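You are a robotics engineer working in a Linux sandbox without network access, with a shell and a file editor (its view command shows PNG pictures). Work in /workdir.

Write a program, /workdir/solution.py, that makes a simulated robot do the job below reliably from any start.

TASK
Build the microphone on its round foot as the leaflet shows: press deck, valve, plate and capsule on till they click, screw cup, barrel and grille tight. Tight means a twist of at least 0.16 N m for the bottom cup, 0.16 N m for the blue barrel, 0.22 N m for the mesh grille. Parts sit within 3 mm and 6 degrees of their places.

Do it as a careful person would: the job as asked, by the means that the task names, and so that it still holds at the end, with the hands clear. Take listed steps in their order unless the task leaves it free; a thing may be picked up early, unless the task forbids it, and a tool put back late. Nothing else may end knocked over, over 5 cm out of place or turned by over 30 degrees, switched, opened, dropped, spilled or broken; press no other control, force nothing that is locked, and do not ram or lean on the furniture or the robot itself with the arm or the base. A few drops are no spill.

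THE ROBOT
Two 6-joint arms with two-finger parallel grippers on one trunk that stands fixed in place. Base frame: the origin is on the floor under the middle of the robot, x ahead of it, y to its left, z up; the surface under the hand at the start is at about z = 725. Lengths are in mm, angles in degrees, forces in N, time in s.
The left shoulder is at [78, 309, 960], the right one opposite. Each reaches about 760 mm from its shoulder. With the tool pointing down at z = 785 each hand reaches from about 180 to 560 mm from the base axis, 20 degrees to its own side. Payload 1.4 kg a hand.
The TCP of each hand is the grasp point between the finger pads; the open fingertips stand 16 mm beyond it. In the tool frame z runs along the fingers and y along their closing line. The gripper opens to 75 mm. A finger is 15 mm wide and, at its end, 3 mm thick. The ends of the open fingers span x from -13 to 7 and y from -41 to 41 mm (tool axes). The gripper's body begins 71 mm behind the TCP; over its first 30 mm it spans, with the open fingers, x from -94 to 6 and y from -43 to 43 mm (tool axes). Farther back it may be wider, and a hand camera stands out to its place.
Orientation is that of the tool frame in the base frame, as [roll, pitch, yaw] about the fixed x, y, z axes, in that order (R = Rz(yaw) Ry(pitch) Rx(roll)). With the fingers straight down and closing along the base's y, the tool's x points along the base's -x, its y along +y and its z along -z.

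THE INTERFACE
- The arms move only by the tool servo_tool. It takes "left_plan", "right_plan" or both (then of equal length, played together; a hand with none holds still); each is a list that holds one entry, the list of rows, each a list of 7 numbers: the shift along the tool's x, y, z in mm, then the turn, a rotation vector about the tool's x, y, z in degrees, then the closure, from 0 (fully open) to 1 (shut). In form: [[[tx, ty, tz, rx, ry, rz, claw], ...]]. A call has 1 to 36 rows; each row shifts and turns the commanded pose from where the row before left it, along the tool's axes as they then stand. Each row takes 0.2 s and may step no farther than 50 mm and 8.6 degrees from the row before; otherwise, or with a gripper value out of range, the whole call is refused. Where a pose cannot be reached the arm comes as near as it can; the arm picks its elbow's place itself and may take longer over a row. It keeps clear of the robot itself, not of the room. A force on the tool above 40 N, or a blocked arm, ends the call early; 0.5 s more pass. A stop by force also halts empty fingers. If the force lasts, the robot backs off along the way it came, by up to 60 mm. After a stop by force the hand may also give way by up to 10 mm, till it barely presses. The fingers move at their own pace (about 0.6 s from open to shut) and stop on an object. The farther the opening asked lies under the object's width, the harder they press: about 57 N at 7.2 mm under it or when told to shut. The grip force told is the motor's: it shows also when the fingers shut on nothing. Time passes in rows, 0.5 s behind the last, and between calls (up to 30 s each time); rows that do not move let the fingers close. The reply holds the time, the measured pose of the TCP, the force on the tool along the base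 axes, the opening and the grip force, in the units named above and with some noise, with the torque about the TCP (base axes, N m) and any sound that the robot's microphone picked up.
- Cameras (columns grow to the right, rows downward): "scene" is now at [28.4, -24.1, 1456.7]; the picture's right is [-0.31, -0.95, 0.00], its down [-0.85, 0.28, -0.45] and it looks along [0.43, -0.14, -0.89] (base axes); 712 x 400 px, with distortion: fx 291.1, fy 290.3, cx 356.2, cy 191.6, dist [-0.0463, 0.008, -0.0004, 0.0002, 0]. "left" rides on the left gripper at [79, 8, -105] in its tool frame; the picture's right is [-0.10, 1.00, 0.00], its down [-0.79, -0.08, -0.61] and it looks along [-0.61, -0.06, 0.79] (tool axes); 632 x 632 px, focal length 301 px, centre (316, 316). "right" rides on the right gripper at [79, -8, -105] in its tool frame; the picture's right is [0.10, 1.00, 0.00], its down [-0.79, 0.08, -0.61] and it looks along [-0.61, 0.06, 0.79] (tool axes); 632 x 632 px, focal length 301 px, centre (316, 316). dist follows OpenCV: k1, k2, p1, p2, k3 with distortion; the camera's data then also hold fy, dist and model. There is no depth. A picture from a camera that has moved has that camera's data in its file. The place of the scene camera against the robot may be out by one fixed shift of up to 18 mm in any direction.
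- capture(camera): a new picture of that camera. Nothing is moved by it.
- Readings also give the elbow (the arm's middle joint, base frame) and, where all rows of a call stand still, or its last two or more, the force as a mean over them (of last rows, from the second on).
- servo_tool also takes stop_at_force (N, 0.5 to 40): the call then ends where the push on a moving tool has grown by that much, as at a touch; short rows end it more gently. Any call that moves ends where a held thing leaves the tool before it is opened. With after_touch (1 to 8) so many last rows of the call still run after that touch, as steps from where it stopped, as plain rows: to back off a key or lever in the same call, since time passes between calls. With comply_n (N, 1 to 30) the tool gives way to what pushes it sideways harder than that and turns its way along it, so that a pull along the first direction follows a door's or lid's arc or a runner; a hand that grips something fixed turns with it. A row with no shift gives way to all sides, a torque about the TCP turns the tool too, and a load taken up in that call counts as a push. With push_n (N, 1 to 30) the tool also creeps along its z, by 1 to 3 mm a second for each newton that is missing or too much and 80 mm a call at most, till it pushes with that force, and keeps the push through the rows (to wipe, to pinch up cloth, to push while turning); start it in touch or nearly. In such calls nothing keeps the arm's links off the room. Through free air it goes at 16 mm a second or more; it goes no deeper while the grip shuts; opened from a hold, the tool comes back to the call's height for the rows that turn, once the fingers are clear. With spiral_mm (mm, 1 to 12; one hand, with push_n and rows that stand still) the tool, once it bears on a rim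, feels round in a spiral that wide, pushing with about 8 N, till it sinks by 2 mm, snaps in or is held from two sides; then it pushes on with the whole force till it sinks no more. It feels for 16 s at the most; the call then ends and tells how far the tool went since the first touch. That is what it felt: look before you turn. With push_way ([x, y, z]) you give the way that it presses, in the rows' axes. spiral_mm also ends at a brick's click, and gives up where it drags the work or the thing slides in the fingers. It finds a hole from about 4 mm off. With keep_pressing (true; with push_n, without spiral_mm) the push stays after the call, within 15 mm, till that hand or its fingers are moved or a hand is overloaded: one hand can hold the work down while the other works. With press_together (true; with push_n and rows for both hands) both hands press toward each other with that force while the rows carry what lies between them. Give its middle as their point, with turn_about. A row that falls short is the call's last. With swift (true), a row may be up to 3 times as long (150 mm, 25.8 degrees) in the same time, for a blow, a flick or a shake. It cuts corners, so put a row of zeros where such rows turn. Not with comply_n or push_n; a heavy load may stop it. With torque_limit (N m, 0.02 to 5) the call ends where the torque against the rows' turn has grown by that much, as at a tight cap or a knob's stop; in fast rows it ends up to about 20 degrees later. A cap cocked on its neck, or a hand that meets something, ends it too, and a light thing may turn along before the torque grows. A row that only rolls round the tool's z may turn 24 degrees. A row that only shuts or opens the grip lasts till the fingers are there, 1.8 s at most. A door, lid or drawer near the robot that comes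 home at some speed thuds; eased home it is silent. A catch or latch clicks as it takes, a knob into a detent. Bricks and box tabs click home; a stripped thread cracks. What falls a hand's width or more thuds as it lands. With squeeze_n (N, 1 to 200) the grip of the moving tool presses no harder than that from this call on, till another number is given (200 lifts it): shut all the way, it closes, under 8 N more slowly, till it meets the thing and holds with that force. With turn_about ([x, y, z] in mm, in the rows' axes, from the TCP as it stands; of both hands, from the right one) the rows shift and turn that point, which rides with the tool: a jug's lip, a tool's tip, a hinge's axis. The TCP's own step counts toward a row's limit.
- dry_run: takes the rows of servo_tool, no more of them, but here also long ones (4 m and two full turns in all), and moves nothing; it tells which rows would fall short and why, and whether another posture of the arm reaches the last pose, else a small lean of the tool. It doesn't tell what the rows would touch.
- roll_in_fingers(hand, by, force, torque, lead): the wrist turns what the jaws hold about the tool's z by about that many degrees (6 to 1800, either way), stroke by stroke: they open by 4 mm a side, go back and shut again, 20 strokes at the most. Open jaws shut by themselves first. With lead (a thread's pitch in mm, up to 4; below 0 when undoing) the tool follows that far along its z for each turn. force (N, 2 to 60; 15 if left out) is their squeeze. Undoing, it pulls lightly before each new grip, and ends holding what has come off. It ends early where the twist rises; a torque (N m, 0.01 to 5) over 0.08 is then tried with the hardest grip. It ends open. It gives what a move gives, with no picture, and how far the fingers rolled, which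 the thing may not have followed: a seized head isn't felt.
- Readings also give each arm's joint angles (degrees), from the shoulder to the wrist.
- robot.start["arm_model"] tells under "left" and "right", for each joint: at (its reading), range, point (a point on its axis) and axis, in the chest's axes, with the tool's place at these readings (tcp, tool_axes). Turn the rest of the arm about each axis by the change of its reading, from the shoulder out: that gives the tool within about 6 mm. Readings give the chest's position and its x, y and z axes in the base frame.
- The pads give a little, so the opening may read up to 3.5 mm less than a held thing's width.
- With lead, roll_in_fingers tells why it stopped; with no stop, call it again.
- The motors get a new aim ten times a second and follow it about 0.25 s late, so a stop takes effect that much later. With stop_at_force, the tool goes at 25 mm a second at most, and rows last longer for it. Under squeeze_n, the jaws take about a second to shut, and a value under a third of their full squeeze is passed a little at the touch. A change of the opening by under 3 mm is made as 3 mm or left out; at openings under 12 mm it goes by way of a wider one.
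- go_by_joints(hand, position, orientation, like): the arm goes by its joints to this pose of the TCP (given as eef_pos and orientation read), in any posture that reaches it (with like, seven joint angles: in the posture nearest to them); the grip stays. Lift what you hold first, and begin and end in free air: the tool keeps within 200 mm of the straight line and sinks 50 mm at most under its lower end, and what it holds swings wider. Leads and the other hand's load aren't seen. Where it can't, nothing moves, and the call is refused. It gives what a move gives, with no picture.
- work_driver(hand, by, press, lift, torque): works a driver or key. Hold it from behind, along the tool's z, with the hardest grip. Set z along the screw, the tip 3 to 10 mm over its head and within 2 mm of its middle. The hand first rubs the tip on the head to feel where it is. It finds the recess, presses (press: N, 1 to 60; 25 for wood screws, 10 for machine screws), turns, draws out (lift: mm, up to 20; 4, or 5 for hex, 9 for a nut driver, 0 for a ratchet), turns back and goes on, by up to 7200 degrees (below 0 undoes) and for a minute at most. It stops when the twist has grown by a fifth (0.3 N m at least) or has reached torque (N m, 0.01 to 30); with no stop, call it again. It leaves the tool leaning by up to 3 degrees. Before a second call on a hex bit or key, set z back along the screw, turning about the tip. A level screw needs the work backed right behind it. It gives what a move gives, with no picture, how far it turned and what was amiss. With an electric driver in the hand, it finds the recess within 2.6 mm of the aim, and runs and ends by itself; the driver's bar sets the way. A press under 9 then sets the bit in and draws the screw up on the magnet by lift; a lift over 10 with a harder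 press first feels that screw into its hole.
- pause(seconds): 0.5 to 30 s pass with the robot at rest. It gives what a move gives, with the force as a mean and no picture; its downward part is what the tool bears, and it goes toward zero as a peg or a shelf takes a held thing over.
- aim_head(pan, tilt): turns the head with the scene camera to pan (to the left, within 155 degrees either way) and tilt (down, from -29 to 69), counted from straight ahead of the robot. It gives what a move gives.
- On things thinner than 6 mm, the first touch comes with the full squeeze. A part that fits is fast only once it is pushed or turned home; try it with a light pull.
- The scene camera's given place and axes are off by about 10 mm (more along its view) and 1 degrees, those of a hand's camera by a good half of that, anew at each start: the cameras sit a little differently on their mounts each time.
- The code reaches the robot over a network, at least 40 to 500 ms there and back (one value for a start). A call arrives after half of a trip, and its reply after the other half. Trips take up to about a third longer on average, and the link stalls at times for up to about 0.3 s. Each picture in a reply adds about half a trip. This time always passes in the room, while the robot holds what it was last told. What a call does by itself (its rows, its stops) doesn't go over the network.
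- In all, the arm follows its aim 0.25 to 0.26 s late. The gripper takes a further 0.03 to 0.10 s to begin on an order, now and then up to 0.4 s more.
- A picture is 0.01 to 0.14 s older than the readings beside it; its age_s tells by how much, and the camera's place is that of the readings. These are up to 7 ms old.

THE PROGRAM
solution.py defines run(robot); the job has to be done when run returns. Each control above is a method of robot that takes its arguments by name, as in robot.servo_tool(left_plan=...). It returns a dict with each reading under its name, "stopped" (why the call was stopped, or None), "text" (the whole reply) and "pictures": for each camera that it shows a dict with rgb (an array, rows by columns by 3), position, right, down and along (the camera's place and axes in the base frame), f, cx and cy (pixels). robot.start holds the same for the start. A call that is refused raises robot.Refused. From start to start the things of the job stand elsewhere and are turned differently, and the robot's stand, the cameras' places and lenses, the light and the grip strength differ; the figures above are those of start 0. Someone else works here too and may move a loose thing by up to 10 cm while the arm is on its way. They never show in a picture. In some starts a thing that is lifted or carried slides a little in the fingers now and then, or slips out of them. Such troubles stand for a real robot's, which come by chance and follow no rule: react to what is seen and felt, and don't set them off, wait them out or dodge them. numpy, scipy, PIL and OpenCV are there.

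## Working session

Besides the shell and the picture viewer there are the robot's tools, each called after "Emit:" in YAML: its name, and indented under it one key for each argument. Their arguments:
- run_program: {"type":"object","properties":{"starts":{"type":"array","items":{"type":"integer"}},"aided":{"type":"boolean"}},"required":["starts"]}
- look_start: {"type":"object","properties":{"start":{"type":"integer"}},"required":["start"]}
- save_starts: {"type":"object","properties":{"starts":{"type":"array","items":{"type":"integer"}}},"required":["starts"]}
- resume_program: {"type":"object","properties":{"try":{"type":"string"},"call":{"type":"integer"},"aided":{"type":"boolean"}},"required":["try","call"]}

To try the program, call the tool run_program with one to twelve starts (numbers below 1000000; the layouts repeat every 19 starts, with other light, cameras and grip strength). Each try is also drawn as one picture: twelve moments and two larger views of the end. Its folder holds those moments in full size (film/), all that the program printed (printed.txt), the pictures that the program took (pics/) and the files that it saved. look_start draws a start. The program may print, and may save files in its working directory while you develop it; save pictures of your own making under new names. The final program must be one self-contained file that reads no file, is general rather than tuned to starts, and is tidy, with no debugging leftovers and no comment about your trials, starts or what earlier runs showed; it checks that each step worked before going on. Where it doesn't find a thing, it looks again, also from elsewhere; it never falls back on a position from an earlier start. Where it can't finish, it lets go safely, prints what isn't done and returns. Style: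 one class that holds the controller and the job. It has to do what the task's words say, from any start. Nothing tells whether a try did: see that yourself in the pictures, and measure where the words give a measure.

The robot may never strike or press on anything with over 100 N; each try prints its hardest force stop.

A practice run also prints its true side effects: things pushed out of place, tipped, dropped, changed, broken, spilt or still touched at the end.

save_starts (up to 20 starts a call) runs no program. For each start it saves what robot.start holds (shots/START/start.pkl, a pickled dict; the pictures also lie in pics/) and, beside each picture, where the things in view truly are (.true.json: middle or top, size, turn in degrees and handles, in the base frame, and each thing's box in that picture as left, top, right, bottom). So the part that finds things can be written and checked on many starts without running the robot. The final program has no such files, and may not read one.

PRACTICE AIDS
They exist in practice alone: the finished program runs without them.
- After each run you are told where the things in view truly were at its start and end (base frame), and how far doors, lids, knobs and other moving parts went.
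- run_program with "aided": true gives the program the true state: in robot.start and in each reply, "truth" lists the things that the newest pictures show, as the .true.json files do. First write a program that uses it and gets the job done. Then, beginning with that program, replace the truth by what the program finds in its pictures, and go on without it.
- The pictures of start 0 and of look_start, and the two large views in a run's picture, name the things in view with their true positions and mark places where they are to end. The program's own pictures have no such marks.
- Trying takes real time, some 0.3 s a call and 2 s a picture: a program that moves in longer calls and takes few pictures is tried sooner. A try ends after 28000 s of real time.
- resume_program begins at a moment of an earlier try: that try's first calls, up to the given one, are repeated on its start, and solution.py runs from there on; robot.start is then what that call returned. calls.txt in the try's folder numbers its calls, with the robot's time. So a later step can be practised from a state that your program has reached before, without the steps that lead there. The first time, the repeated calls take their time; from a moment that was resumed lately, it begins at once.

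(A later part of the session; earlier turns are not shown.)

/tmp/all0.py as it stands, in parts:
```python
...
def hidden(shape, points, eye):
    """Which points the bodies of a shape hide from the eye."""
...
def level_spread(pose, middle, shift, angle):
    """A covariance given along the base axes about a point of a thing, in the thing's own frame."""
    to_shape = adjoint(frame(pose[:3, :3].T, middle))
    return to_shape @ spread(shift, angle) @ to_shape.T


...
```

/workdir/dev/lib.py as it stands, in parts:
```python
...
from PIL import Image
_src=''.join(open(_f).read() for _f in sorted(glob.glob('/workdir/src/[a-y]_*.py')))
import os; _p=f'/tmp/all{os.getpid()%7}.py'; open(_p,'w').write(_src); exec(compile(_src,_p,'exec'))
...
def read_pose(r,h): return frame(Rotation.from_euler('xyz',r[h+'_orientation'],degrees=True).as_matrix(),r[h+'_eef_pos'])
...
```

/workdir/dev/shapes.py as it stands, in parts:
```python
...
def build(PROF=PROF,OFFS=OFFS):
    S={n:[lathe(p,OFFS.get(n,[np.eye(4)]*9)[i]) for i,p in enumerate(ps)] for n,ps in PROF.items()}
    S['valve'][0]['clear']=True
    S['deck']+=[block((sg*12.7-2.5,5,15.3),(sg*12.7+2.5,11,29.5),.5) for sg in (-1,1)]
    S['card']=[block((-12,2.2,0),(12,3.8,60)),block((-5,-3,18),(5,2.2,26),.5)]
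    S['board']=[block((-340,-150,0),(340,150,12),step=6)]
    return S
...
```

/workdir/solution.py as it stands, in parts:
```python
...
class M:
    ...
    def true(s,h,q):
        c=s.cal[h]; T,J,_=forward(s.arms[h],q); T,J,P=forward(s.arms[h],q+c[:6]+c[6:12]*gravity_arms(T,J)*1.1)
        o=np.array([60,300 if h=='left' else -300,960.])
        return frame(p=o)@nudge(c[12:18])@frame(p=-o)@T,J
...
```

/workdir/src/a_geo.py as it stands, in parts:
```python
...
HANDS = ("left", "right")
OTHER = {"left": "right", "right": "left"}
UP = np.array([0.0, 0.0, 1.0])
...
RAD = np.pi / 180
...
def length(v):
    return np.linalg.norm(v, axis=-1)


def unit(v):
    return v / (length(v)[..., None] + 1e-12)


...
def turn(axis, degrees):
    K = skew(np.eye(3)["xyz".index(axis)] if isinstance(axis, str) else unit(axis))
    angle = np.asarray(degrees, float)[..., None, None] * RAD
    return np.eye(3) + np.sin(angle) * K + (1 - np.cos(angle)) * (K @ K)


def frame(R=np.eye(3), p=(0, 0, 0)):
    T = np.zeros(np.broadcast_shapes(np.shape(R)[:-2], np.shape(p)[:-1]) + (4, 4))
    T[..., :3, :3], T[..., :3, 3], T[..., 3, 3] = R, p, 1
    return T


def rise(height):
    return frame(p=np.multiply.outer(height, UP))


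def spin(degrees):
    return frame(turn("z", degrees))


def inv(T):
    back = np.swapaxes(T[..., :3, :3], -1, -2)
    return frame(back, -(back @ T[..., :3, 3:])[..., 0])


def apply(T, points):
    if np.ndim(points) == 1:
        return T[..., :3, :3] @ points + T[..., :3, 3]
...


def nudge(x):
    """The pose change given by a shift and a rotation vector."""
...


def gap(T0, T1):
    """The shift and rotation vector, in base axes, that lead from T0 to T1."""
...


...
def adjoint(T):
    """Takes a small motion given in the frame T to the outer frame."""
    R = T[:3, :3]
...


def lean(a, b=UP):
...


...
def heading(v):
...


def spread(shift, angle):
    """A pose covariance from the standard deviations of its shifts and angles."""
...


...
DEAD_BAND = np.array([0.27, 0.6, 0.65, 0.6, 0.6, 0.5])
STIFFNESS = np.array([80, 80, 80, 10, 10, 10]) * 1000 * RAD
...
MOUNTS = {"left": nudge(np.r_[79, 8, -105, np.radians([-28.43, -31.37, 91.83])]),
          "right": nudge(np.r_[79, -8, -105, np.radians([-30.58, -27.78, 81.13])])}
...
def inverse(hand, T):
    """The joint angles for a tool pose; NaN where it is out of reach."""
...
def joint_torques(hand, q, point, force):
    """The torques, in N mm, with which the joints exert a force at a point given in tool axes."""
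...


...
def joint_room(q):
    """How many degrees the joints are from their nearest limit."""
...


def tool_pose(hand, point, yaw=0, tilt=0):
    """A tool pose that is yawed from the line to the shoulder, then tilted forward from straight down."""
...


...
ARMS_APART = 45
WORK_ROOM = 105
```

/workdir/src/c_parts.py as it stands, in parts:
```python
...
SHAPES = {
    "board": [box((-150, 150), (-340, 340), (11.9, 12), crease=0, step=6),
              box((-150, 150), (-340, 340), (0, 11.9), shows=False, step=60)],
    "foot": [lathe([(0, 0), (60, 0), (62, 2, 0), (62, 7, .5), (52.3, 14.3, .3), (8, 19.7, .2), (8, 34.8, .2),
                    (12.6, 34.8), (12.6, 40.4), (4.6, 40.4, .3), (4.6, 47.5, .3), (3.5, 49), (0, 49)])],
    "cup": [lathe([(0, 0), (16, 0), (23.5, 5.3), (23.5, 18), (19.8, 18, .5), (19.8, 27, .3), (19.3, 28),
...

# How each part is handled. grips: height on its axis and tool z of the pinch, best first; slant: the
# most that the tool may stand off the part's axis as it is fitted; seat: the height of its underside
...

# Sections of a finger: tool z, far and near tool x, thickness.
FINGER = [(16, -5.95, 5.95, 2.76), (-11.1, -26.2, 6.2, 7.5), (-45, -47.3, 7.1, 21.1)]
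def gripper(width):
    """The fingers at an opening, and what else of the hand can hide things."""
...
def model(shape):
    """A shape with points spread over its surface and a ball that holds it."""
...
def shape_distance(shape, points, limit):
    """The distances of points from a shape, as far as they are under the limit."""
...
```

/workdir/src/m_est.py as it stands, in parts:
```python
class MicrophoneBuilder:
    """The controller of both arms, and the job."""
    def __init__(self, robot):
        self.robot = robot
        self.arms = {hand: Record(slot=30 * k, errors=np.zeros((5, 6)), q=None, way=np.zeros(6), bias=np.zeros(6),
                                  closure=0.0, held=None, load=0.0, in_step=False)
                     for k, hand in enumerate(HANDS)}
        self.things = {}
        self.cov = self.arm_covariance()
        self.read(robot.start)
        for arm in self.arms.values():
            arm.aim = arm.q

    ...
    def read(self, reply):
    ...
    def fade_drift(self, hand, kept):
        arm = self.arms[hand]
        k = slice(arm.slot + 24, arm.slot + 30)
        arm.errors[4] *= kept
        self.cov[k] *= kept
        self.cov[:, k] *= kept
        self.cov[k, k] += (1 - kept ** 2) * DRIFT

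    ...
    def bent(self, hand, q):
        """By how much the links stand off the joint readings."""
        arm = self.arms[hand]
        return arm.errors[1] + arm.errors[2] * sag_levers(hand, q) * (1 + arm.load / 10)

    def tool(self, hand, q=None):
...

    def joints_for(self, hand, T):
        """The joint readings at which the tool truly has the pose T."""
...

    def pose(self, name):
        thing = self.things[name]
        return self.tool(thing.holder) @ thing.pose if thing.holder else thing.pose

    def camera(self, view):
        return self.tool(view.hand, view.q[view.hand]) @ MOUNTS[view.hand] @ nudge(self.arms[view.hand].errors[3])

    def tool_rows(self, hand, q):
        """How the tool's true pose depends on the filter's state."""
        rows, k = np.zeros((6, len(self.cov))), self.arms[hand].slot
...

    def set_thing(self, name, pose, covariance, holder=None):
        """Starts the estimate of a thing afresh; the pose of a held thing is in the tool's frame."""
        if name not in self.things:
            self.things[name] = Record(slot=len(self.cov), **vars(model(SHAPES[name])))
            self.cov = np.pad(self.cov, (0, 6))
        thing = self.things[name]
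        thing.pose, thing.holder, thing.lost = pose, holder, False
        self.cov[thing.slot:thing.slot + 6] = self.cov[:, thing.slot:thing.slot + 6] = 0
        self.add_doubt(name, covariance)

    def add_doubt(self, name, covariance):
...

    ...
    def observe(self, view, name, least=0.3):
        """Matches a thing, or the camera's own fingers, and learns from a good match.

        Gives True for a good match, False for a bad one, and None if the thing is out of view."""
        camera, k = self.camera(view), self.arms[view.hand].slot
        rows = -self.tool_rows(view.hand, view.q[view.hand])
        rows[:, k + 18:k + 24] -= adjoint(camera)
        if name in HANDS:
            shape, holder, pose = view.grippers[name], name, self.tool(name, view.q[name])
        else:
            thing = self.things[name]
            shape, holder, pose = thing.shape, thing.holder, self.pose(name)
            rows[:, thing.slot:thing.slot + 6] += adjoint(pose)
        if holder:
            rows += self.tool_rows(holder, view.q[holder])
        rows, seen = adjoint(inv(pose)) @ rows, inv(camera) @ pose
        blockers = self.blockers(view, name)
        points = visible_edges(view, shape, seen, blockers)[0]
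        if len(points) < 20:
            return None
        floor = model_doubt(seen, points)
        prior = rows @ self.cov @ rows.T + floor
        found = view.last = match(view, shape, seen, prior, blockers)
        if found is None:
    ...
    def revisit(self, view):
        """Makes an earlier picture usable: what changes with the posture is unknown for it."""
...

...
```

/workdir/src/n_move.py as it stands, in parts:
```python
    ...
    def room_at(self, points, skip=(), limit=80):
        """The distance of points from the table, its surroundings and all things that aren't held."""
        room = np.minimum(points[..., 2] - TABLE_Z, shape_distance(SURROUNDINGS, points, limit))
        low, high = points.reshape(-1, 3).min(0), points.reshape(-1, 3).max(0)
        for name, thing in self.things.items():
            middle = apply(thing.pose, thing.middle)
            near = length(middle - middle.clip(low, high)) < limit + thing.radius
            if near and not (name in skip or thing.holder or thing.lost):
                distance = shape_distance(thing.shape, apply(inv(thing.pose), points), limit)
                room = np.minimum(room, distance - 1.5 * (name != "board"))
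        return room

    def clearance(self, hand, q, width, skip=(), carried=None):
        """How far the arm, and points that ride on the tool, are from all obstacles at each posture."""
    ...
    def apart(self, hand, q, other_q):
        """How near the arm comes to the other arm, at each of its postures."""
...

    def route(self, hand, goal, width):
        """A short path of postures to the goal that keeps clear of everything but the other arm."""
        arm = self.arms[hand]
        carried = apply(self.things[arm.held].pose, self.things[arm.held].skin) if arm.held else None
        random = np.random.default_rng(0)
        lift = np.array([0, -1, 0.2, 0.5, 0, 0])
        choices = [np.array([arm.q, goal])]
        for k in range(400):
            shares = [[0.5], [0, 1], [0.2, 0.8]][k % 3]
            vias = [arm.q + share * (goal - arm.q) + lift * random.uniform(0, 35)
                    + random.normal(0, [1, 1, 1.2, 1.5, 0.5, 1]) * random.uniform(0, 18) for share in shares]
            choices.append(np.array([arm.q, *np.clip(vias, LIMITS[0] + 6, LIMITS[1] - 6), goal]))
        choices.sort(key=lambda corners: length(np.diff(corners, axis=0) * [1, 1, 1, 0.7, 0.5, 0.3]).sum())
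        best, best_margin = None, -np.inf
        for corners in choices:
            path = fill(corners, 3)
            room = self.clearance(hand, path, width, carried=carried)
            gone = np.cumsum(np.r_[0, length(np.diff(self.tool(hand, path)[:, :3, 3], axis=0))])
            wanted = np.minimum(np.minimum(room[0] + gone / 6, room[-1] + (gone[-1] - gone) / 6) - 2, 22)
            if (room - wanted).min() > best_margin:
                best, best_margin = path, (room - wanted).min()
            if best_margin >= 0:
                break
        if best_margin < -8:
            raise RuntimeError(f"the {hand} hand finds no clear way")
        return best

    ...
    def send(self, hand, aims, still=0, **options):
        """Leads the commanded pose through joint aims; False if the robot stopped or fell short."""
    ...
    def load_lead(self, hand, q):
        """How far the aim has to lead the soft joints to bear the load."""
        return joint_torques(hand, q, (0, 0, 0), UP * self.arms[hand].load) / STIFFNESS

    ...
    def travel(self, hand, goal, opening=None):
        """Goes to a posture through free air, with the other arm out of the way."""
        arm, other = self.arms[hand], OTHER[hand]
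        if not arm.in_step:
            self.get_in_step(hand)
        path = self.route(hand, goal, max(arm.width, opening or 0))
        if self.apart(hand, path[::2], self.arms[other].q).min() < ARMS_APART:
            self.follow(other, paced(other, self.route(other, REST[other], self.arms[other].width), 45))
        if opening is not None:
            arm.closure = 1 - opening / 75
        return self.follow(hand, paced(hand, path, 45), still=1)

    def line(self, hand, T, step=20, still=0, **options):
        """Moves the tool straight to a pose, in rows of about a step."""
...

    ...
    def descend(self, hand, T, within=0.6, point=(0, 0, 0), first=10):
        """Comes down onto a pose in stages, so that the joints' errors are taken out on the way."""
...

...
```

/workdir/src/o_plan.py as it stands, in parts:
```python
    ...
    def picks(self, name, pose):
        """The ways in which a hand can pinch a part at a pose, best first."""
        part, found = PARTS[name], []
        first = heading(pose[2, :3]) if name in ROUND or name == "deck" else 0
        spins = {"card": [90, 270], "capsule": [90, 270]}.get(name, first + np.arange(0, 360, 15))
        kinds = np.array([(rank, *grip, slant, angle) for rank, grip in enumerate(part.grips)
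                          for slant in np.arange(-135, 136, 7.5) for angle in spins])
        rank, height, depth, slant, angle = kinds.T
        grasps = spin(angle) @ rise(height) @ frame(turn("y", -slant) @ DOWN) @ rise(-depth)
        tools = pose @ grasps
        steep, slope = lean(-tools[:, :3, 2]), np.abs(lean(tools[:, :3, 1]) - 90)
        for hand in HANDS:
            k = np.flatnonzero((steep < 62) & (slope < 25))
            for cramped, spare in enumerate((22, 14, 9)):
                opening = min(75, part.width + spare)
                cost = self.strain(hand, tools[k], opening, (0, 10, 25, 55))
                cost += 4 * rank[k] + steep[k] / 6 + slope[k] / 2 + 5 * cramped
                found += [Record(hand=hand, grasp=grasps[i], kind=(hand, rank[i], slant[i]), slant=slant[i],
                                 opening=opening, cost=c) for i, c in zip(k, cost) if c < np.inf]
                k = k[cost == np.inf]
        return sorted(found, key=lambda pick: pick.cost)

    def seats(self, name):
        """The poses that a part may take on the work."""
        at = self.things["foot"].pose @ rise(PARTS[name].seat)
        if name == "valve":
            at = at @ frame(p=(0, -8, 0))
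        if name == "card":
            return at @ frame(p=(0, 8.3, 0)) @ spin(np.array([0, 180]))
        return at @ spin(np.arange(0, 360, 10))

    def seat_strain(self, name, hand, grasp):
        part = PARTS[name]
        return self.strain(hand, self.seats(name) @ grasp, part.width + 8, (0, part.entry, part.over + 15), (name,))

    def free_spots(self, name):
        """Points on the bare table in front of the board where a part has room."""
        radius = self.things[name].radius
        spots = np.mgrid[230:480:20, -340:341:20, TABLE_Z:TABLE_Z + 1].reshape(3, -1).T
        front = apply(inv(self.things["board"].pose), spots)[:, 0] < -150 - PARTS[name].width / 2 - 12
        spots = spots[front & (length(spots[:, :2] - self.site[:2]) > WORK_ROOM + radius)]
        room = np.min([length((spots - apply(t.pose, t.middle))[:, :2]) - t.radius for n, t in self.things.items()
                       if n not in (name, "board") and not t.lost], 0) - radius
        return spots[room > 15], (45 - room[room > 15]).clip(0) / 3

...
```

```bash
cd /workdir && python - <<'EOF'
import re
def sub(f,a,b,n=1):
    s=open(f).read(); assert a in s,(f,a); open(f,'w').write(s.replace(a,b) if n==0 else s.replace(a,b,n))
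f='src/m_est.py'
sub(f,'''    def pose(self, name):
        thing = self.things[name]
        return self.tool(thing.holder) @ thing.pose if thing.holder else thing.pose
''','''    def pose(self, name):
        if name in HANDS:
            return self.tool(name)
        thing = self.things[name]
        return self.pose(thing.holder) @ thing.pose if thing.holder else thing.pose

    def middle(self, name):
        return apply(self.pose(name), self.things[name].middle)
''')
sub(f,'''    def set_thing(self, name, pose, covariance, holder=None):
        """Starts the estimate of a thing afresh; the pose of a held thing is in the tool's frame."""''','''    def pose_rows(self, name, q):
        """How the pose of a thing or hand depends on the filter's state."""
        if name in HANDS:
            return self.tool_rows(name, q[name])
        thing = self.things[name]
        rows = self.pose_rows(thing.holder, q) if thing.holder else np.zeros((6, len(self.cov)))
        rows[:, thing.slot:thing.slot + 6] += adjoint(self.pose(name))
        return rows

    def set_thing(self, name, pose, covariance, holder=None):
        """Starts the estimate of a thing afresh, in the frame of what holds it: a hand, the foot or nothing."""''')
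sub(f,'''        rows = -self.tool_rows(view.hand, view.q[view.hand])
        rows[:, k + 18:k + 24] -= adjoint(camera)
        if name in HANDS:
            shape, holder, pose = view.grippers[name], name, self.tool(name, view.q[name])
        else:
            thing = self.things[name]
            shape, holder, pose = thing.shape, thing.holder, self.pose(name)
            rows[:, thing.slot:thing.slot + 6] += adjoint(pose)
        if holder:
            rows += self.tool_rows(holder, view.q[holder])
''','''        rows = self.pose_rows(name, view.q) - self.pose_rows(view.hand, view.q)
        rows[:, k + 18:k + 24] -= adjoint(camera)
        if name in HANDS:
            shape, pose = view.grippers[name], self.tool(name, view.q[name])
        else:
            shape, pose = self.things[name].shape, self.pose(name)
''')
f='src/n_move.py'
sub(f,'''            middle = apply(thing.pose, thing.middle)
            near = length(middle - middle.clip(low, high)) < limit + thing.radius
            if near and not (name in skip or thing.holder or thing.lost):
                distance = shape_distance(thing.shape, apply(inv(thing.pose), points), limit)
                room = np.minimum(room, distance - 1.5 * (name != "board"))
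''','''            if name in skip or thing.holder in HANDS or thing.lost:
                continue
            middle = self.middle(name)
            if length(middle - middle.clip(low, high)) < limit + thing.radius:
                distance = shape_distance(thing.shape, apply(inv(self.pose(name)), points), limit)
                room = np.minimum(room, distance - 1.5 * (name != "board"))
''')
sub(f,'''    def route(self, hand, goal, width):
        """A short path of postures to the goal that keeps clear of everything but the other arm."""''','''    def route(self, hand, goal, width):
        """A short path of postures to the goal; it goes round the other arm only while that holds something."""''')
sub(f,'''            gone = np.cumsum(np.r_[0, length(np.diff(self.tool(hand, path)[:, :3, 3], axis=0))])
''','''            if other.held:
                room = np.minimum(room, self.apart(hand, path, other.q) - ARMS_APART + 22)
            gone = np.cumsum(np.r_[0, length(np.diff(self.tool(hand, path)[:, :3, 3], axis=0))])
''')
sub(f,'''        arm = self.arms[hand]
        carried = apply(''','''        arm, other = self.arms[hand], self.arms[OTHER[hand]]
        carried = apply(''')
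sub(f,'''        if self.apart(hand, path[::2], self.arms[other].q).min() < ARMS_APART:
''','''        if not self.arms[other].held and self.apart(hand, path[::2], self.arms[other].q).min() < ARMS_APART:
''')
f='src/o_plan.py'
sub(f,'spins = {"card": [90, 270], "capsule": [90, 270]}','spins = {"card": [0, 180], "capsule": [90, 270]}')
sub(f,'''        at = self.things["foot"].pose @ rise(PARTS[name].seat)
        if name == "valve":
            at = at @ frame(p=(0, -8, 0))
        if name == "card":
            return at @ frame(p=(0, 8.3, 0)) @ spin(np.array([0, 180]))
        return at @ spin(np.arange(0, 360, 10))
''','''        part = PARTS[name]
        turns = np.arange(0, 360, 180 if name == "card" else 10)
        return self.pose(part.on) @ frame(p=part.seat) @ spin(turns)
''')
sub(f,'''length((spots - apply(t.pose, t.middle))[:, :2]) - t.radius''','''length((spots - self.middle(n))[:, :2]) - t.radius''')
f='src/c_parts.py'
s=open(f).read()
i=s.index('# How each part is handled.'); j=s.index('# Sections of a finger')
s=s[:i]+'''

def part(width, grips, slant, on=None, seat=(0, 0, 0), entry=0, over=0, joint="drop", push=4, squeeze=200):
    """How a part is handled.

    grips: height on its axis and tool z of the pinch, best first. slant: the most that the tool may stand
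    off its axis. seat: its place in the frame of the part that it goes on. entry, over: how far above the
    seat it first meets the work, and is clear of it. push: the force that takes it home."""
    return Record(**locals())


PARTS = {
    "foot": part(25.2, [(37.6, 3)], 50),
    "cup": part(47, [(12, 8), (13, 10.5)], 0, "foot", (0, 0, 40.4), 8.6, 9, "screw"),
    "transformer": part(27.8, [(17, 11), (19, 11), (12, 8)], 40, "cup", (0, 0, 18), 10, 10),
    "deck": part(38.8, [(8.5, 9.5), (10.5, 10.5), (11.5, 11.5)], 25, "cup", (0, 0, 28), 12, 12, "click", 25),
    "valve": part(17.8, [(26, 6), (24, 10), (24, 11.7)], 70, "deck", (0, -8, 15.3), 7, 15, "click", 20, 30),
    "card": part(1.6, [(54, 8)], 20, "deck", (0, 8.3, 15.3), 14.2, 42),
    "barrel": part(47, [(76, 2), (66, 2), (54, 2)], 0, "cup", (0, 0, 18), 10, 86, "screw"),
    "plate": part(38.8, [(11.5, 11.5), (12.5, 12.5), (10, 9)], 15, "barrel", (0, 0, 102.4), 5.6, 6, "click", 25),
    "capsule": part(29.8, [(25, 7), (25, 11.5), (25, 13.5)], 90, "plate", (0, 0, 14.5), 8.5, 9, "click", 20),
    "ring": part(49.8, [(5.5, 12), (7, 12.5), (8, 13)], 25, "barrel", (0, 0, 90.5), 17.5, 67),
    "grille": part(47, [(30, 3), (40, 3)], 0, "barrel", (0, 0, 99.5), 8.5, 58, "screw"),
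    "windscreen": part(60, [(24, 3), (34, 3)], 20, "grille", (0, 0, 21), 45, 45, "drop", 8, 15),
}

'''+s[j:]
s=s.replace('\n\n\n\ndef part','\n\n\ndef part')
open(f,'w').write(s)
EOF
cat > /workdir/src/p_hand.py <<'EOF'
    # ------------------------------------------------------------ taking and putting down

    def stack(self):
        return [name for name in PARTS if name == "foot" or self.things[name].holder == "foot"]

    def look(self, hand, *names):
        """Takes a picture and learns from the things near by; gives those of the names that it doesn't confirm."""
        view = self.photograph(hand)
        eye = self.camera(view)[:3, 3]
        self.observe(view, hand)
        others = [n for n, t in self.things.items() if n not in (*names, "board") and not (t.lost or t.holder)]
        for name in sorted(others, key=lambda n: length(self.middle(n) - eye))[:3]:
            self.observe(view, name, least=0.45)
        return [name for name in names if not self.observe(view, name)]

    def loosen(self, name, shift, angle):
        """Allows for a thing to have slid on its support, or between the fingers."""
        thing = self.things[name]
        if thing.holder in HANDS:
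            to_thing = adjoint(inv(thing.pose))
            self.add_doubt(name, to_thing @ spread(shift * np.array([1, 0.1, 1]), angle * np.array([0.2, 1, 0.3])) @ to_thing.T)
        else:
            self.add_doubt(name, level_spread(self.pose(name), thing.middle, [shift, shift, 0], [0, 0, angle]))

    def sight(self, hand, name):
        """Makes sure that a loose thing is where it is thought to be."""
        self.loosen(name, 2, 2)
        if self.look(hand, name):
            self.things[name].lost = True
            raise RuntimeError(f"the {name} isn't where it was")

    def take(self, name, pick):
        hand, arm, part = pick.hand, self.arms[pick.hand], PARTS[name]
        self.travel(hand, self.joints_for(hand, rise(55) @ self.pose(name) @ pick.grasp), pick.opening)
        self.sight(hand, name)
        self.line(hand, rise(20) @ self.pose(name) @ pick.grasp, still=1)
        self.sight(hand, name)
        self.descend(hand, self.pose(name) @ pick.grasp, within=0.8)
        off = gap(np.eye(4), inv(self.tool(hand)) @ self.pose(name) @ pick.grasp)
        width = self.grip(hand, 0, part.squeeze)
        if not part.width - 5 < width < part.width + 3:
            self.let_go(hand, pick.opening)
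            raise RuntimeError(f"the fingers missed the {name}")
        self.set_thing(name, nudge(off * [1, 0, 1, 0, 1, 0]) @ inv(pick.grasp), np.zeros((6, 6)), hand)
        self.loosen(name, 2, 3)
        arm.held, arm.held_width = name, width
        self.lean_on(hand, -13 if name == "foot" else 0)
        self.line(hand, rise(55) @ self.tool(hand), still=1)
        self.check_hold(hand)

    def check_hold(self, hand):
        arm = self.arms[hand]
        name = arm.held
        self.loosen(name, 2, 3)
        if self.look(hand, name) or abs(arm.width - arm.held_width) > 3:
            raise RuntimeError(f"the {name} slipped")

    def lean_on(self, hand, force, point=(0, 0, 0)):
        """Changes the downward force that the tool exerts at a point, without moving it."""
        arm = self.arms[hand]
        before = self.load_lead(hand, arm.q)
        arm.load, arm.load_point = -force, point
        change = self.load_lead(hand, arm.q) - before
        way = np.where(np.abs(change) > 0.1, np.sign(change), arm.way)
        change, arm.way = change + DEAD_BAND * (way - arm.way), way
        n = int(np.abs(change).max() / 2) + 1
        return not change.any() or self.send(hand, [arm.aim + change * (k + 1) / n for k in range(n)])

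    def let_go(self, hand, opening, height=45):
        """Opens the fingers and lifts them clear."""
        self.arms[hand].held = None
        self.grip(hand, opening)
        self.line(hand, rise(height) @ self.tool(hand), still=1)

    def put_down(self, name, pose):
        hand, thing = self.things[name].holder, self.things[name]
        self.travel(hand, self.joints_for(hand, rise(40) @ pose @ inv(thing.pose)))
        self.check_hold(hand)
        self.descend(hand, rise(-0.5) @ pose @ inv(thing.pose), within=1, point=thing.pose[:3, 3])
        self.lean_on(hand, 1)
        self.lean_on(hand, 0)
        rest = frame(p=(self.middle(name) - apply(pose, thing.middle)) * [1, 1, 0]) @ pose
        self.set_thing(name, rest, level_spread(rest, thing.middle, [2, 2, 0.1], [0.1, 0.1, 3]))
        self.let_go(hand, min(75, PARTS[name].width + 16))
        self.sight(hand, name)

    # ------------------------------------------------------------ fitting parts

    def watch(self, hand, target, work):
        """Puts an idle hand where its camera sees a point from the side, clear of the other arm's postures."""
        arm, worker = self.arms[hand], OTHER[hand]
        bearing, slope, distance, roll, aside = np.array(np.meshgrid(
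            np.arange(0, 360, 12), [5, 15, 25, 35], [150, 180, 220, 270], np.arange(0, 360, 20), [5, 25])).reshape(5, -1)
        cameras = frame(p=target) @ spin(bearing) @ frame(turn("y", 90 + slope)) @ rise(-distance) @ spin(roll)
        q = self.joints_for(hand, cameras @ frame(turn("x", -aside)) @ inv(MOUNTS[hand]))
        q = np.vstack([arm.q, q[joint_room(q) > 8]])
        cameras = self.tool(hand, q) @ MOUNTS[hand]
        rays = target - cameras[:, :3, 3]
        first_ray = target - apply(self.tool(worker, work[0]), MOUNTS[worker][:3, 3])
        cost = (length(rays) / 12 + (lean(rays) - 95).clip(0) / 4 + np.abs(q - arm.q).max(1) / 15
                + 6 * np.cos((heading(rays) - heading(first_ray)) * RAD) ** 2 + (lean(rays, cameras[:, :3, 2]) - 28).clip(0))
        cost[0] -= 3
        probes = target + np.array([(0, 0, -15), (0, 0, 0), (0, 0, 12)])
        for k in np.argsort(cost):
            eye = cameras[k, :3, 3]
            if self.apart(hand, q[k], work) < ARMS_APART or self.clearance(hand, q[k:k + 1], 75)[0] < 25:
                continue
            backs = [inv(self.tool(hand, q[k])), inv(self.tool(worker, work[0]))]
            near = probes + 28 * unit((eye - target) * [1, 1, 0])
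            if not any(hidden(gripper(w), apply(T, near), apply(T, eye)).any()
                       for T, w in zip(backs, (75, self.arms[worker].width))):
                return k == 0 or self.travel(hand, q[k], 75)
        return False

    def look_at_work(self, name):
        """Measures a part against the stack with both cameras."""
        missing = [self.look(hand, *self.stack(), *[name] * (name not in self.stack())) for hand in HANDS]
        return set(missing[0]) & set(missing[1])

    def seat(self, name):
        """The seat that is nearest to the part's present pose."""
        seats = self.seats(name)
        seat = seats[(seats[:, :3, 0] @ self.pose(name)[:3, 0]).argmax()]
        return seat if name == "card" else seat @ spin(heading((inv(seat) @ self.pose(name))[:3, 0]))

    def tool_at_seat(self, name, height):
        return self.seat(name) @ rise(height) @ inv(self.things[name].pose)

    def bring(self, name):
        """Brings the held part to just above its seat, lined up with it."""
        part, thing, hand = PARTS[name], self.things[name], self.things[name].holder
        strains = self.seat_strain(name, hand, inv(thing.pose))
        seat = self.seats(name)[strains.argmin()]
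        work = self.joints_for(hand, seat @ rise(np.array([part.entry + 4, 0, part.over + 15])) @ inv(thing.pose))
        self.travel(hand, work[-1])
        self.watch(OTHER[hand], apply(seat, UP * part.entry), work)
        self.loosen(name, 2, 3)
        self.loosen("foot", 2, 0)
        for height in (part.over + 4, part.entry + 3):
            self.look_at_work(name)
            self.descend(hand, self.tool_at_seat(name, height), 0.5, thing.pose[:3, 3], first=6)
        self.look_at_work(name)
        self.settle(hand, self.tool_at_seat(name, part.entry + 1), 0.35, thing.pose[:3, 3])
EOF
cat > /workdir/src/r_job.py <<'EOF'

    # ------------------------------------------------------------ the job

    def survey(self):
        """Pictures of the whole table from both hands."""
        views = []
        for hand, side in zip(HANDS, (1, -1)):
            for x, y, tilt in SURVEY:
                self.travel(hand, inverse(hand, tool_pose(hand, (x, side * y, 900), tilt=tilt)), 75)
                views.append(self.photograph(hand))
        return views
EOF
cd /workdir && python - <<'EOF'
def sub(f,a,b):
    s=open(f).read(); assert a in s,(f,a); open(f,'w').write(s.replace(a,b,1))
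sub('src/a_geo.py','WORK_ROOM = 105\n','WORK_ROOM = 105\nSURVEY = [(370, 270, 0), (530, 230, 15), (480, 50, 15), (340, 90, 0)]\n')
sub('src/m_est.py','closure=0.0, held=None, load=0.0, in_step=False)','closure=0.0, held=None, load=0.0, load_point=(0, 0, 0), in_step=False)')
sub('src/n_move.py','''        return joint_torques(hand, q, (0, 0, 0), UP * self.arms[hand].load) / STIFFNESS''','''        arm = self.arms[hand]
        return joint_torques(hand, q, arm.load_point, UP * arm.load) / STIFFNESS''')
sub('src/m_est.py','(1 + arm.load / 10)','(1 + max(arm.load, 0) / 10)')
EOF
cat > /workdir/dev/tail.py <<'EOF'


# ================================================================ development only
import pickle, time, zlib, base64, traceback
np.set_printoptions(precision=2, suppress=True, linewidth=220)
STD = {'stopped', 'text', 'time', 'chest position', 'chest axes', 'head pan, tilt', 'truth', 'pictures', 'taken'}
FULL={'foot':'round microphone foot','cup':'bottom cup','transformer':'copper transformer','deck':'valve deck','valve':'slim glass valve','barrel':'blue barrel','plate':'capsule plate','capsule':'gold capsule','ring':'red trim ring','grille':'mesh grille','windscreen':'yellow windscreen','card':'green circuit card','board':'microphone parts board'}
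HEIGHT=dict(foot=49,cup=28,transformer=22,deck=30,valve=42,barrel=108,plate=23,capsule=40,ring=9,grille=66,windscreen=54,card=60,board=24)
STATE = None


class Rec:
    def __init__(s, r):
        s.r = r; s.start = r.start; s.Refused = r.Refused; s.log = [('start', {}, r.start, None)]
        s.truth = {t['name']: t for t in r.start.get('truth', [])}; s.b = None; s.base = 0; s.marks = {}; s.t = r.start.get('time', 0)
    def n(s): return s.base + len(s.log) - 1
    def __getattr__(s, n):
        def f(**k):
            st = s.b.dump(n == 'capture') if s.b else None
            o = getattr(s.r, n)(**k); s.log.append((n, k, o, st)); s.t = o.get('time', s.t)
            for t in o.get('truth', []): s.truth[t['name']] = t
            ex = {a: b for a, b in o.items() if a not in STD and not a.startswith(('left_', 'right_')) and 'joints allow' not in a}
            if ex or o['stopped']: print('   !', s.n(), n, o.get('time'), o['stopped'], ex)
            return o
        return f
    def save(s):
        pickle.dump(s.log, open('log.pkl', 'wb')); pickle.dump(s.marks, open('marks.pkl', 'wb'))


class Dev(MicrophoneBuilder):
    def dump(s, full=True):
        import copy
        d = dict(arms={h: dict(vars(a)) for h, a in s.arms.items()})
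        if full:
            d.update(cov=s.cov, things={n: dict({k: v for k, v in vars(t).items() if k not in ('shape', 'skin', 'middle', 'radius', 'height')}) for n, t in s.things.items()},
                     rest={k: v for k, v in vars(s).items() if k not in ('robot', 'arms', 'things', 'cov', 'reply', 'views')})
        return copy.deepcopy(d)
    def load(s, d):
        for h, a in d['arms'].items(): vars(s.arms[h]).update(a)
        s.cov = d['cov'].copy(); s.things = {n: Record(**t, **vars(model(SHAPES[n]))) for n, t in d['things'].items()}; vars(s).update(d['rest'])
    def mark(s, tag):
        r = s.robot; r.marks[tag] = dict(s.dump(), call=r.n(), reply={k: v for k, v in s.reply.items() if k not in ('pictures', 'arm_model')}, truth=dict(r.truth))
        print(f'== {tag} call {r.n()} t {r.t}')
    def true_pose(s, n):
        t = s.robot.truth[FULL[n]]
        R = turn('z', t['yaw'] + (90 if n == 'board' else 0)) @ turn('x', t['tilt'])
        if n == 'barrel' and t['tilt'] > 60: R = turn('z', t['yaw']) @ turn('y', 90)
        return frame(R, t['centre']) @ rise(-HEIGHT[n] / 2)
    def init_from_truth(s, views):
        off = s.things['board'].pose @ inv(s.true_pose('board'))
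        print('board', gap(s.true_pose('board'), s.things['board'].pose)[:3])
        for n in PARTS:
            if FULL[n] not in s.robot.truth: print('NO TRUTH', n); continue
            T = off @ s.true_pose(n)
            s.set_thing(n, T, level_spread(T, UP * HEIGHT[n] / 2, [3, 3, .7], [.5, .5, 3] if T[2, 2] > .99 else 3))
        for v in views:
            s.revisit(v)
            for n in PARTS:
                if n in s.things and length(s.middle(n) - s.camera(v)[:3, 3]) < 380: MicrophoneBuilder.observe(s, v, n, .4)
        for h in HANDS: s.fade_drift(h, 0)
    def tr(s, *names):
        for n in names:
            t = s.robot.truth.get(FULL[n])
            if t: print('   truth', n, t['centre'], 'yaw', t['yaw'], 'tilt', t['tilt'], t['foot_top_z'], {k: v for k, v in t.items() if k not in ('name', 'centre', 'yaw', 'tilt', 'foot_top_z', 'size', 'box')}, '| est', apply(s.pose(n), UP * HEIGHT[n] / 2), 'tilt %.1f' % lean(s.pose(n)[:3, 2]))
    def rel(s, n, tag=''):
        X = inv(s.seat(n)) @ s.pose(n); h = s.things[n].holder
        print('   rel', tag, n, X[:3, 3], 'tilt', X[:2, 2] / RAD, 't', s.robot.t, *(['F', s.arms[h].force, s.reply[h + '_torque'], 'w', s.arms[h].width] if h in HANDS else []))
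    def observe(s, view, name, *a, **k):
        X0 = inv(s.camera(view)) @ s.pose(name) if name not in HANDS else None
        r = MicrophoneBuilder.observe(s, view, name, *a, **k)
        if r is not None and hasattr(view, 'notes'):
            d = length(apply(inv(s.camera(view)) @ s.pose(name) - X0, s.things[name].middle)) if X0 is not None else 0
            view.notes.append(f"{name[:5]} {view.last.score:.2f}/{view.last.surprise:.0f}/{d:.1f}{'' if r else '!'}")
        return r
    def photograph(s, hand):
        v = MicrophoneBuilder.photograph(s, hand); v.notes = s.robot.notes = []; return v
    def look(s, hand, *names, **k):
        r = MicrophoneBuilder.look(s, hand, *names, **k)
        print('   look', s.robot.n(), hand[0], ' '.join(s.robot.notes)); return r
    def settle(s, hand, T, *a, **k):
        n = s.robot.n(); r = MicrophoneBuilder.settle(s, hand, T, *a, **k); e = gap(s.tool(hand), T)
        print(f'   settle {hand[0]} {s.robot.n() - n} calls miss {r:.2f}', e[:3], e[3:] / RAD, 't', s.robot.t); return r
    def grip(s, hand, *a, **k):
        r = MicrophoneBuilder.grip(s, hand, *a, **k); print('   grip', hand[0], a, r, s.reply[hand + '_gripper_force'], 't', s.robot.t); return r
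    def plan(s, name, *a, **k):
        t = time.process_time(); p, to = MicrophoneBuilder.plan(s, name, *a, **k); X = s.pose(name) @ p.grasp
        print(f'   plan {name} {time.process_time() - t:.1f}s {p.hand} rank {p.kind[1]:.0f} slant {p.slant:.0f} steep {lean(-X[:3, 2]):.0f} open {p.opening:.0f} cost {p.cost:.0f}',
              'fit' if to is None else f'-> {"up" if to[2, 2] > .9 else "LIE"} {to[0, 3]:.0f},{to[1, 3]:.0f}')
        return p, to
    def watch(s, hand, target, *a, **k):
        t = time.process_time(); r = MicrophoneBuilder.watch(s, hand, target, *a, **k); ray = target - apply(s.tool(hand), MOUNTS[hand][:3, 3])
        print(f'   watch {hand} {r} {time.process_time() - t:.1f}s dist {length(ray):.0f} slope {lean(ray) - 90:.0f} bearing {heading(ray):.0f} q', s.arms[hand].q); return r


def run(robot):
    robot = Rec(robot)
    try:
        if STATE:
            d = pickle.loads(zlib.decompress(base64.b64decode(STATE)))
            robot.start = dict(d['reply']); robot.base = d['call']; robot.truth = dict(d['truth']); robot.t = d['reply']['time']
        b = Dev(robot)
        if STATE: b.load(d)
        robot.b = b
        job(b)
    except Exception:
        traceback.print_exc(file=__import__('sys').stdout)
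    finally:
        robot.save()

EOF
cat > /workdir/dev/build.py <<'EOF'
"""build.py final | build.py JOBFILE [RUN MARK]"""
import sys,glob,pickle,zlib,base64
src=''.join(open(f).read() for f in sorted(glob.glob('/workdir/src/[a-y]_*.py')))
if sys.argv[1]=='final': src+=open('/workdir/src/z_run.py').read()
else:
    tail=open('/workdir/dev/tail.py').read()
    if len(sys.argv)>2:
        d=pickle.load(open(glob.glob(f'/workdir/runs/{sys.argv[2]}*/marks.pkl')[0],'rb'))[sys.argv[3]]
        tail=tail.replace('STATE = None','STATE = '+repr(base64.b64encode(zlib.compress(pickle.dumps(d))).decode())); print('resume at call',d['call'])
    src+=tail+open(sys.argv[1]).read()
open('/workdir/solution.py','w').write(src); compile(src,'solution.py','exec'); print('built',src.count('\n'),'lines')
EOF
cat > /workdir/dev/fake.py <<'EOF'
"""kinematic stand-in that only catches typos and unreachable poses: fake.py START"""
import pickle,sys,runpy,json,os
exec(open('/workdir/dev/lib.py').read())
class Fake:
    class Refused(Exception): pass
    def __init__(s,n=0):
        s.start=pickle.load(open(f'/workdir/shots/{n}/start.pkl','rb')); s.start['truth']=[t for c in ('scene','left','right') for t in json.load(open(f'/workdir/shots/{n}/pics/000_{c}.true.json'))['things']]
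        s.st={k:v for k,v in s.start.items() if k not in('arm_model','truth','pictures')}; s.T={h:read_pose(s.start,h) for h in HANDS}; s.b=None
    def out(s,dt):
        for h in HANDS:
            T=s.T[h]; s.st[h+'_eef_pos']=list(T[:3,3]); s.st[h+'_orientation']=list(Rotation.from_matrix(T[:3,:3]).as_euler('xyz',degrees=True))
        s.st['time']=round(s.st['time']+dt,1); return dict(s.st)
    def servo_tool(s,**k):
        for h in HANDS:
            if h+'_plan' in k:
                rows=k[h+'_plan'][0]; assert 1<=len(rows)<=36
                for r in rows:
                    assert length(r[:3])<=50 and length(r[3:6])<=8.6 and 0<=r[6]<=1,r
                    T=s.T[h]@nudge(np.r_[r[:3],np.radians(r[3:6])])
                    if joint_room(inverse(h,T))<-1: print('FAKE: short',inverse(h,T)); break
                    s.T[h]=T
                s.st[h+'_gripper_width']=max(75*(1-r[6]),PARTS[s.name].width if r[6]==1 else 0)
        return s.out(.2*len(rows)+.7)
    def go_by_joints(s,hand,position,orientation,like):
        s.T[hand]=frame(Rotation.from_euler('xyz',orientation,degrees=True).as_matrix(),position); return s.out(1)
    def capture(s,camera): return dict(stopped=None,pictures={camera:s.start['pictures'][camera]})
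    def __getattr__(s,n): return lambda **k: s.out(5)
os.chdir('/tmp'); f=Fake(int(sys.argv[1]) if len(sys.argv)>1 else 0)
g=runpy.run_path('/workdir/solution.py'); M=g['MicrophoneBuilder']; G=g['run'].__globals__
G['DEAD_BAND']*=0; G['STIFFNESS']*=1e6
def observe(s,view,name,*a,**k): view.last=Record(score=1,surprise=0); return True
def find_board(s,views):
    if G['FULL']['board'] not in s.robot.truth: s.robot.truth[G['FULL']['board']]=dict(centre=[570,-30,737],yaw=-90,tilt=0)
    s.set_thing('board',s.true_pose('board'),spread(1,1)); return True
take0=M.take
def take(s,name,*a,**k): f.name=name; return take0(s,name,*a,**k)
M.observe=observe; M.find_board=find_board; M.take=take
t0=time.time(); g['run'](f); print('sim time',f.st['time'],'cpu',time.time()-t0)
EOF
cat > /tmp/j_survey.py <<'EOF'
def job(b):
    views = b.survey()
    print('board', b.find_board(views), b.things['board'].pose[:3, 3])
    b.init_from_truth(views)
    b.mark('surveyed')
    for h in HANDS: e = b.arms[h].errors; print(h, e[0, :3], e[0, 3:] / RAD, e[1], e[2], e[3, :3], e[3, 3:] / RAD)
    b.tr(*[n for n in PARTS if n in b.things])
EOF
cd /workdir && python dev/build.py /tmp/j_survey.py && python dev/fake.py 0
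```

```text
built 1324 lines
board True [520. -30. 725.]
board [0. 0. 0.]
== surveyed call 19 t 22.3
left [0. 0. 0.] [0. 0. 0.] [0. 0. 0. 0. 0. 0.] [0. 0. 0. 0. 0. 0.] [0. 0. 0.] [0. 0. 0.]
right [0. 0. 0.] [0. 0. 0.] [0. 0. 0. 0. 0. 0.] [0. 0. 0. 0. 0. 0.] [0. 0. 0.] [0. 0. 0.]
   truth foot [587.0, 15.0, 761.0] yaw 109.0 tilt 0 [737.0, 786.0] {} | est [587.  15. 761.] tilt 0.0
   truth cup [456.0, 195.0, 751.0] yaw -91.0 tilt 0 [737.0, 765.0] {} | est [456. 195. 751.] tilt 0.0
   truth transformer [575.0, 206.0, 748.0] yaw -156.0 tilt 0 [737.0, 759.0] {} | est [575. 206. 748.] tilt 0.0
   truth deck [472.0, 75.0, 752.0] yaw -8.0 tilt 0 [737.0, 766.0] {} | est [472.  75. 752.] tilt 0.0
   truth valve [533.0, 149.0, 746.0] yaw 127.0 tilt 90 [735.0, 756.0] {} | est [533. 149. 746.] tilt 90.0
   truth card [411.0, 198.0, 767.0] yaw -90.0 tilt 2 [737.0, 797.0] {} | est [411. 198. 767.] tilt 2.0
   truth barrel [306.0, 177.0, 748.0] yaw 4.0 tilt 90 [725.0, 772.0] {} | est [306. 177. 748.] tilt 90.0
   truth plate [478.0, -167.0, 748.0] yaw -105.0 tilt 0 [737.0, 760.0] {} | est [ 478. -167.  748.] tilt 0.0
   truth capsule [323.0, -13.0, 733.0] yaw 161.0 tilt 98 [721.0, 745.0] {} | est [323. -13. 733.] tilt 98.0
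   truth ring [491.0, -331.0, 741.0] yaw -9.0 tilt 0 [737.0, 746.0] {} | est [ 491. -331.  741.] tilt 0.0
   truth grille [379.0, -227.0, 761.0] yaw 10.0 tilt 90 [731.0, 790.0] {} | est [ 379. -227.  761.] tilt 90.0
   truth windscreen [317.0, -329.0, 752.0] yaw 78.0 tilt 0 [725.0, 779.0] {} | est [ 317. -329.  752.] tilt 0.0
sim time 22.3 cpu 1.1140871047973633
```

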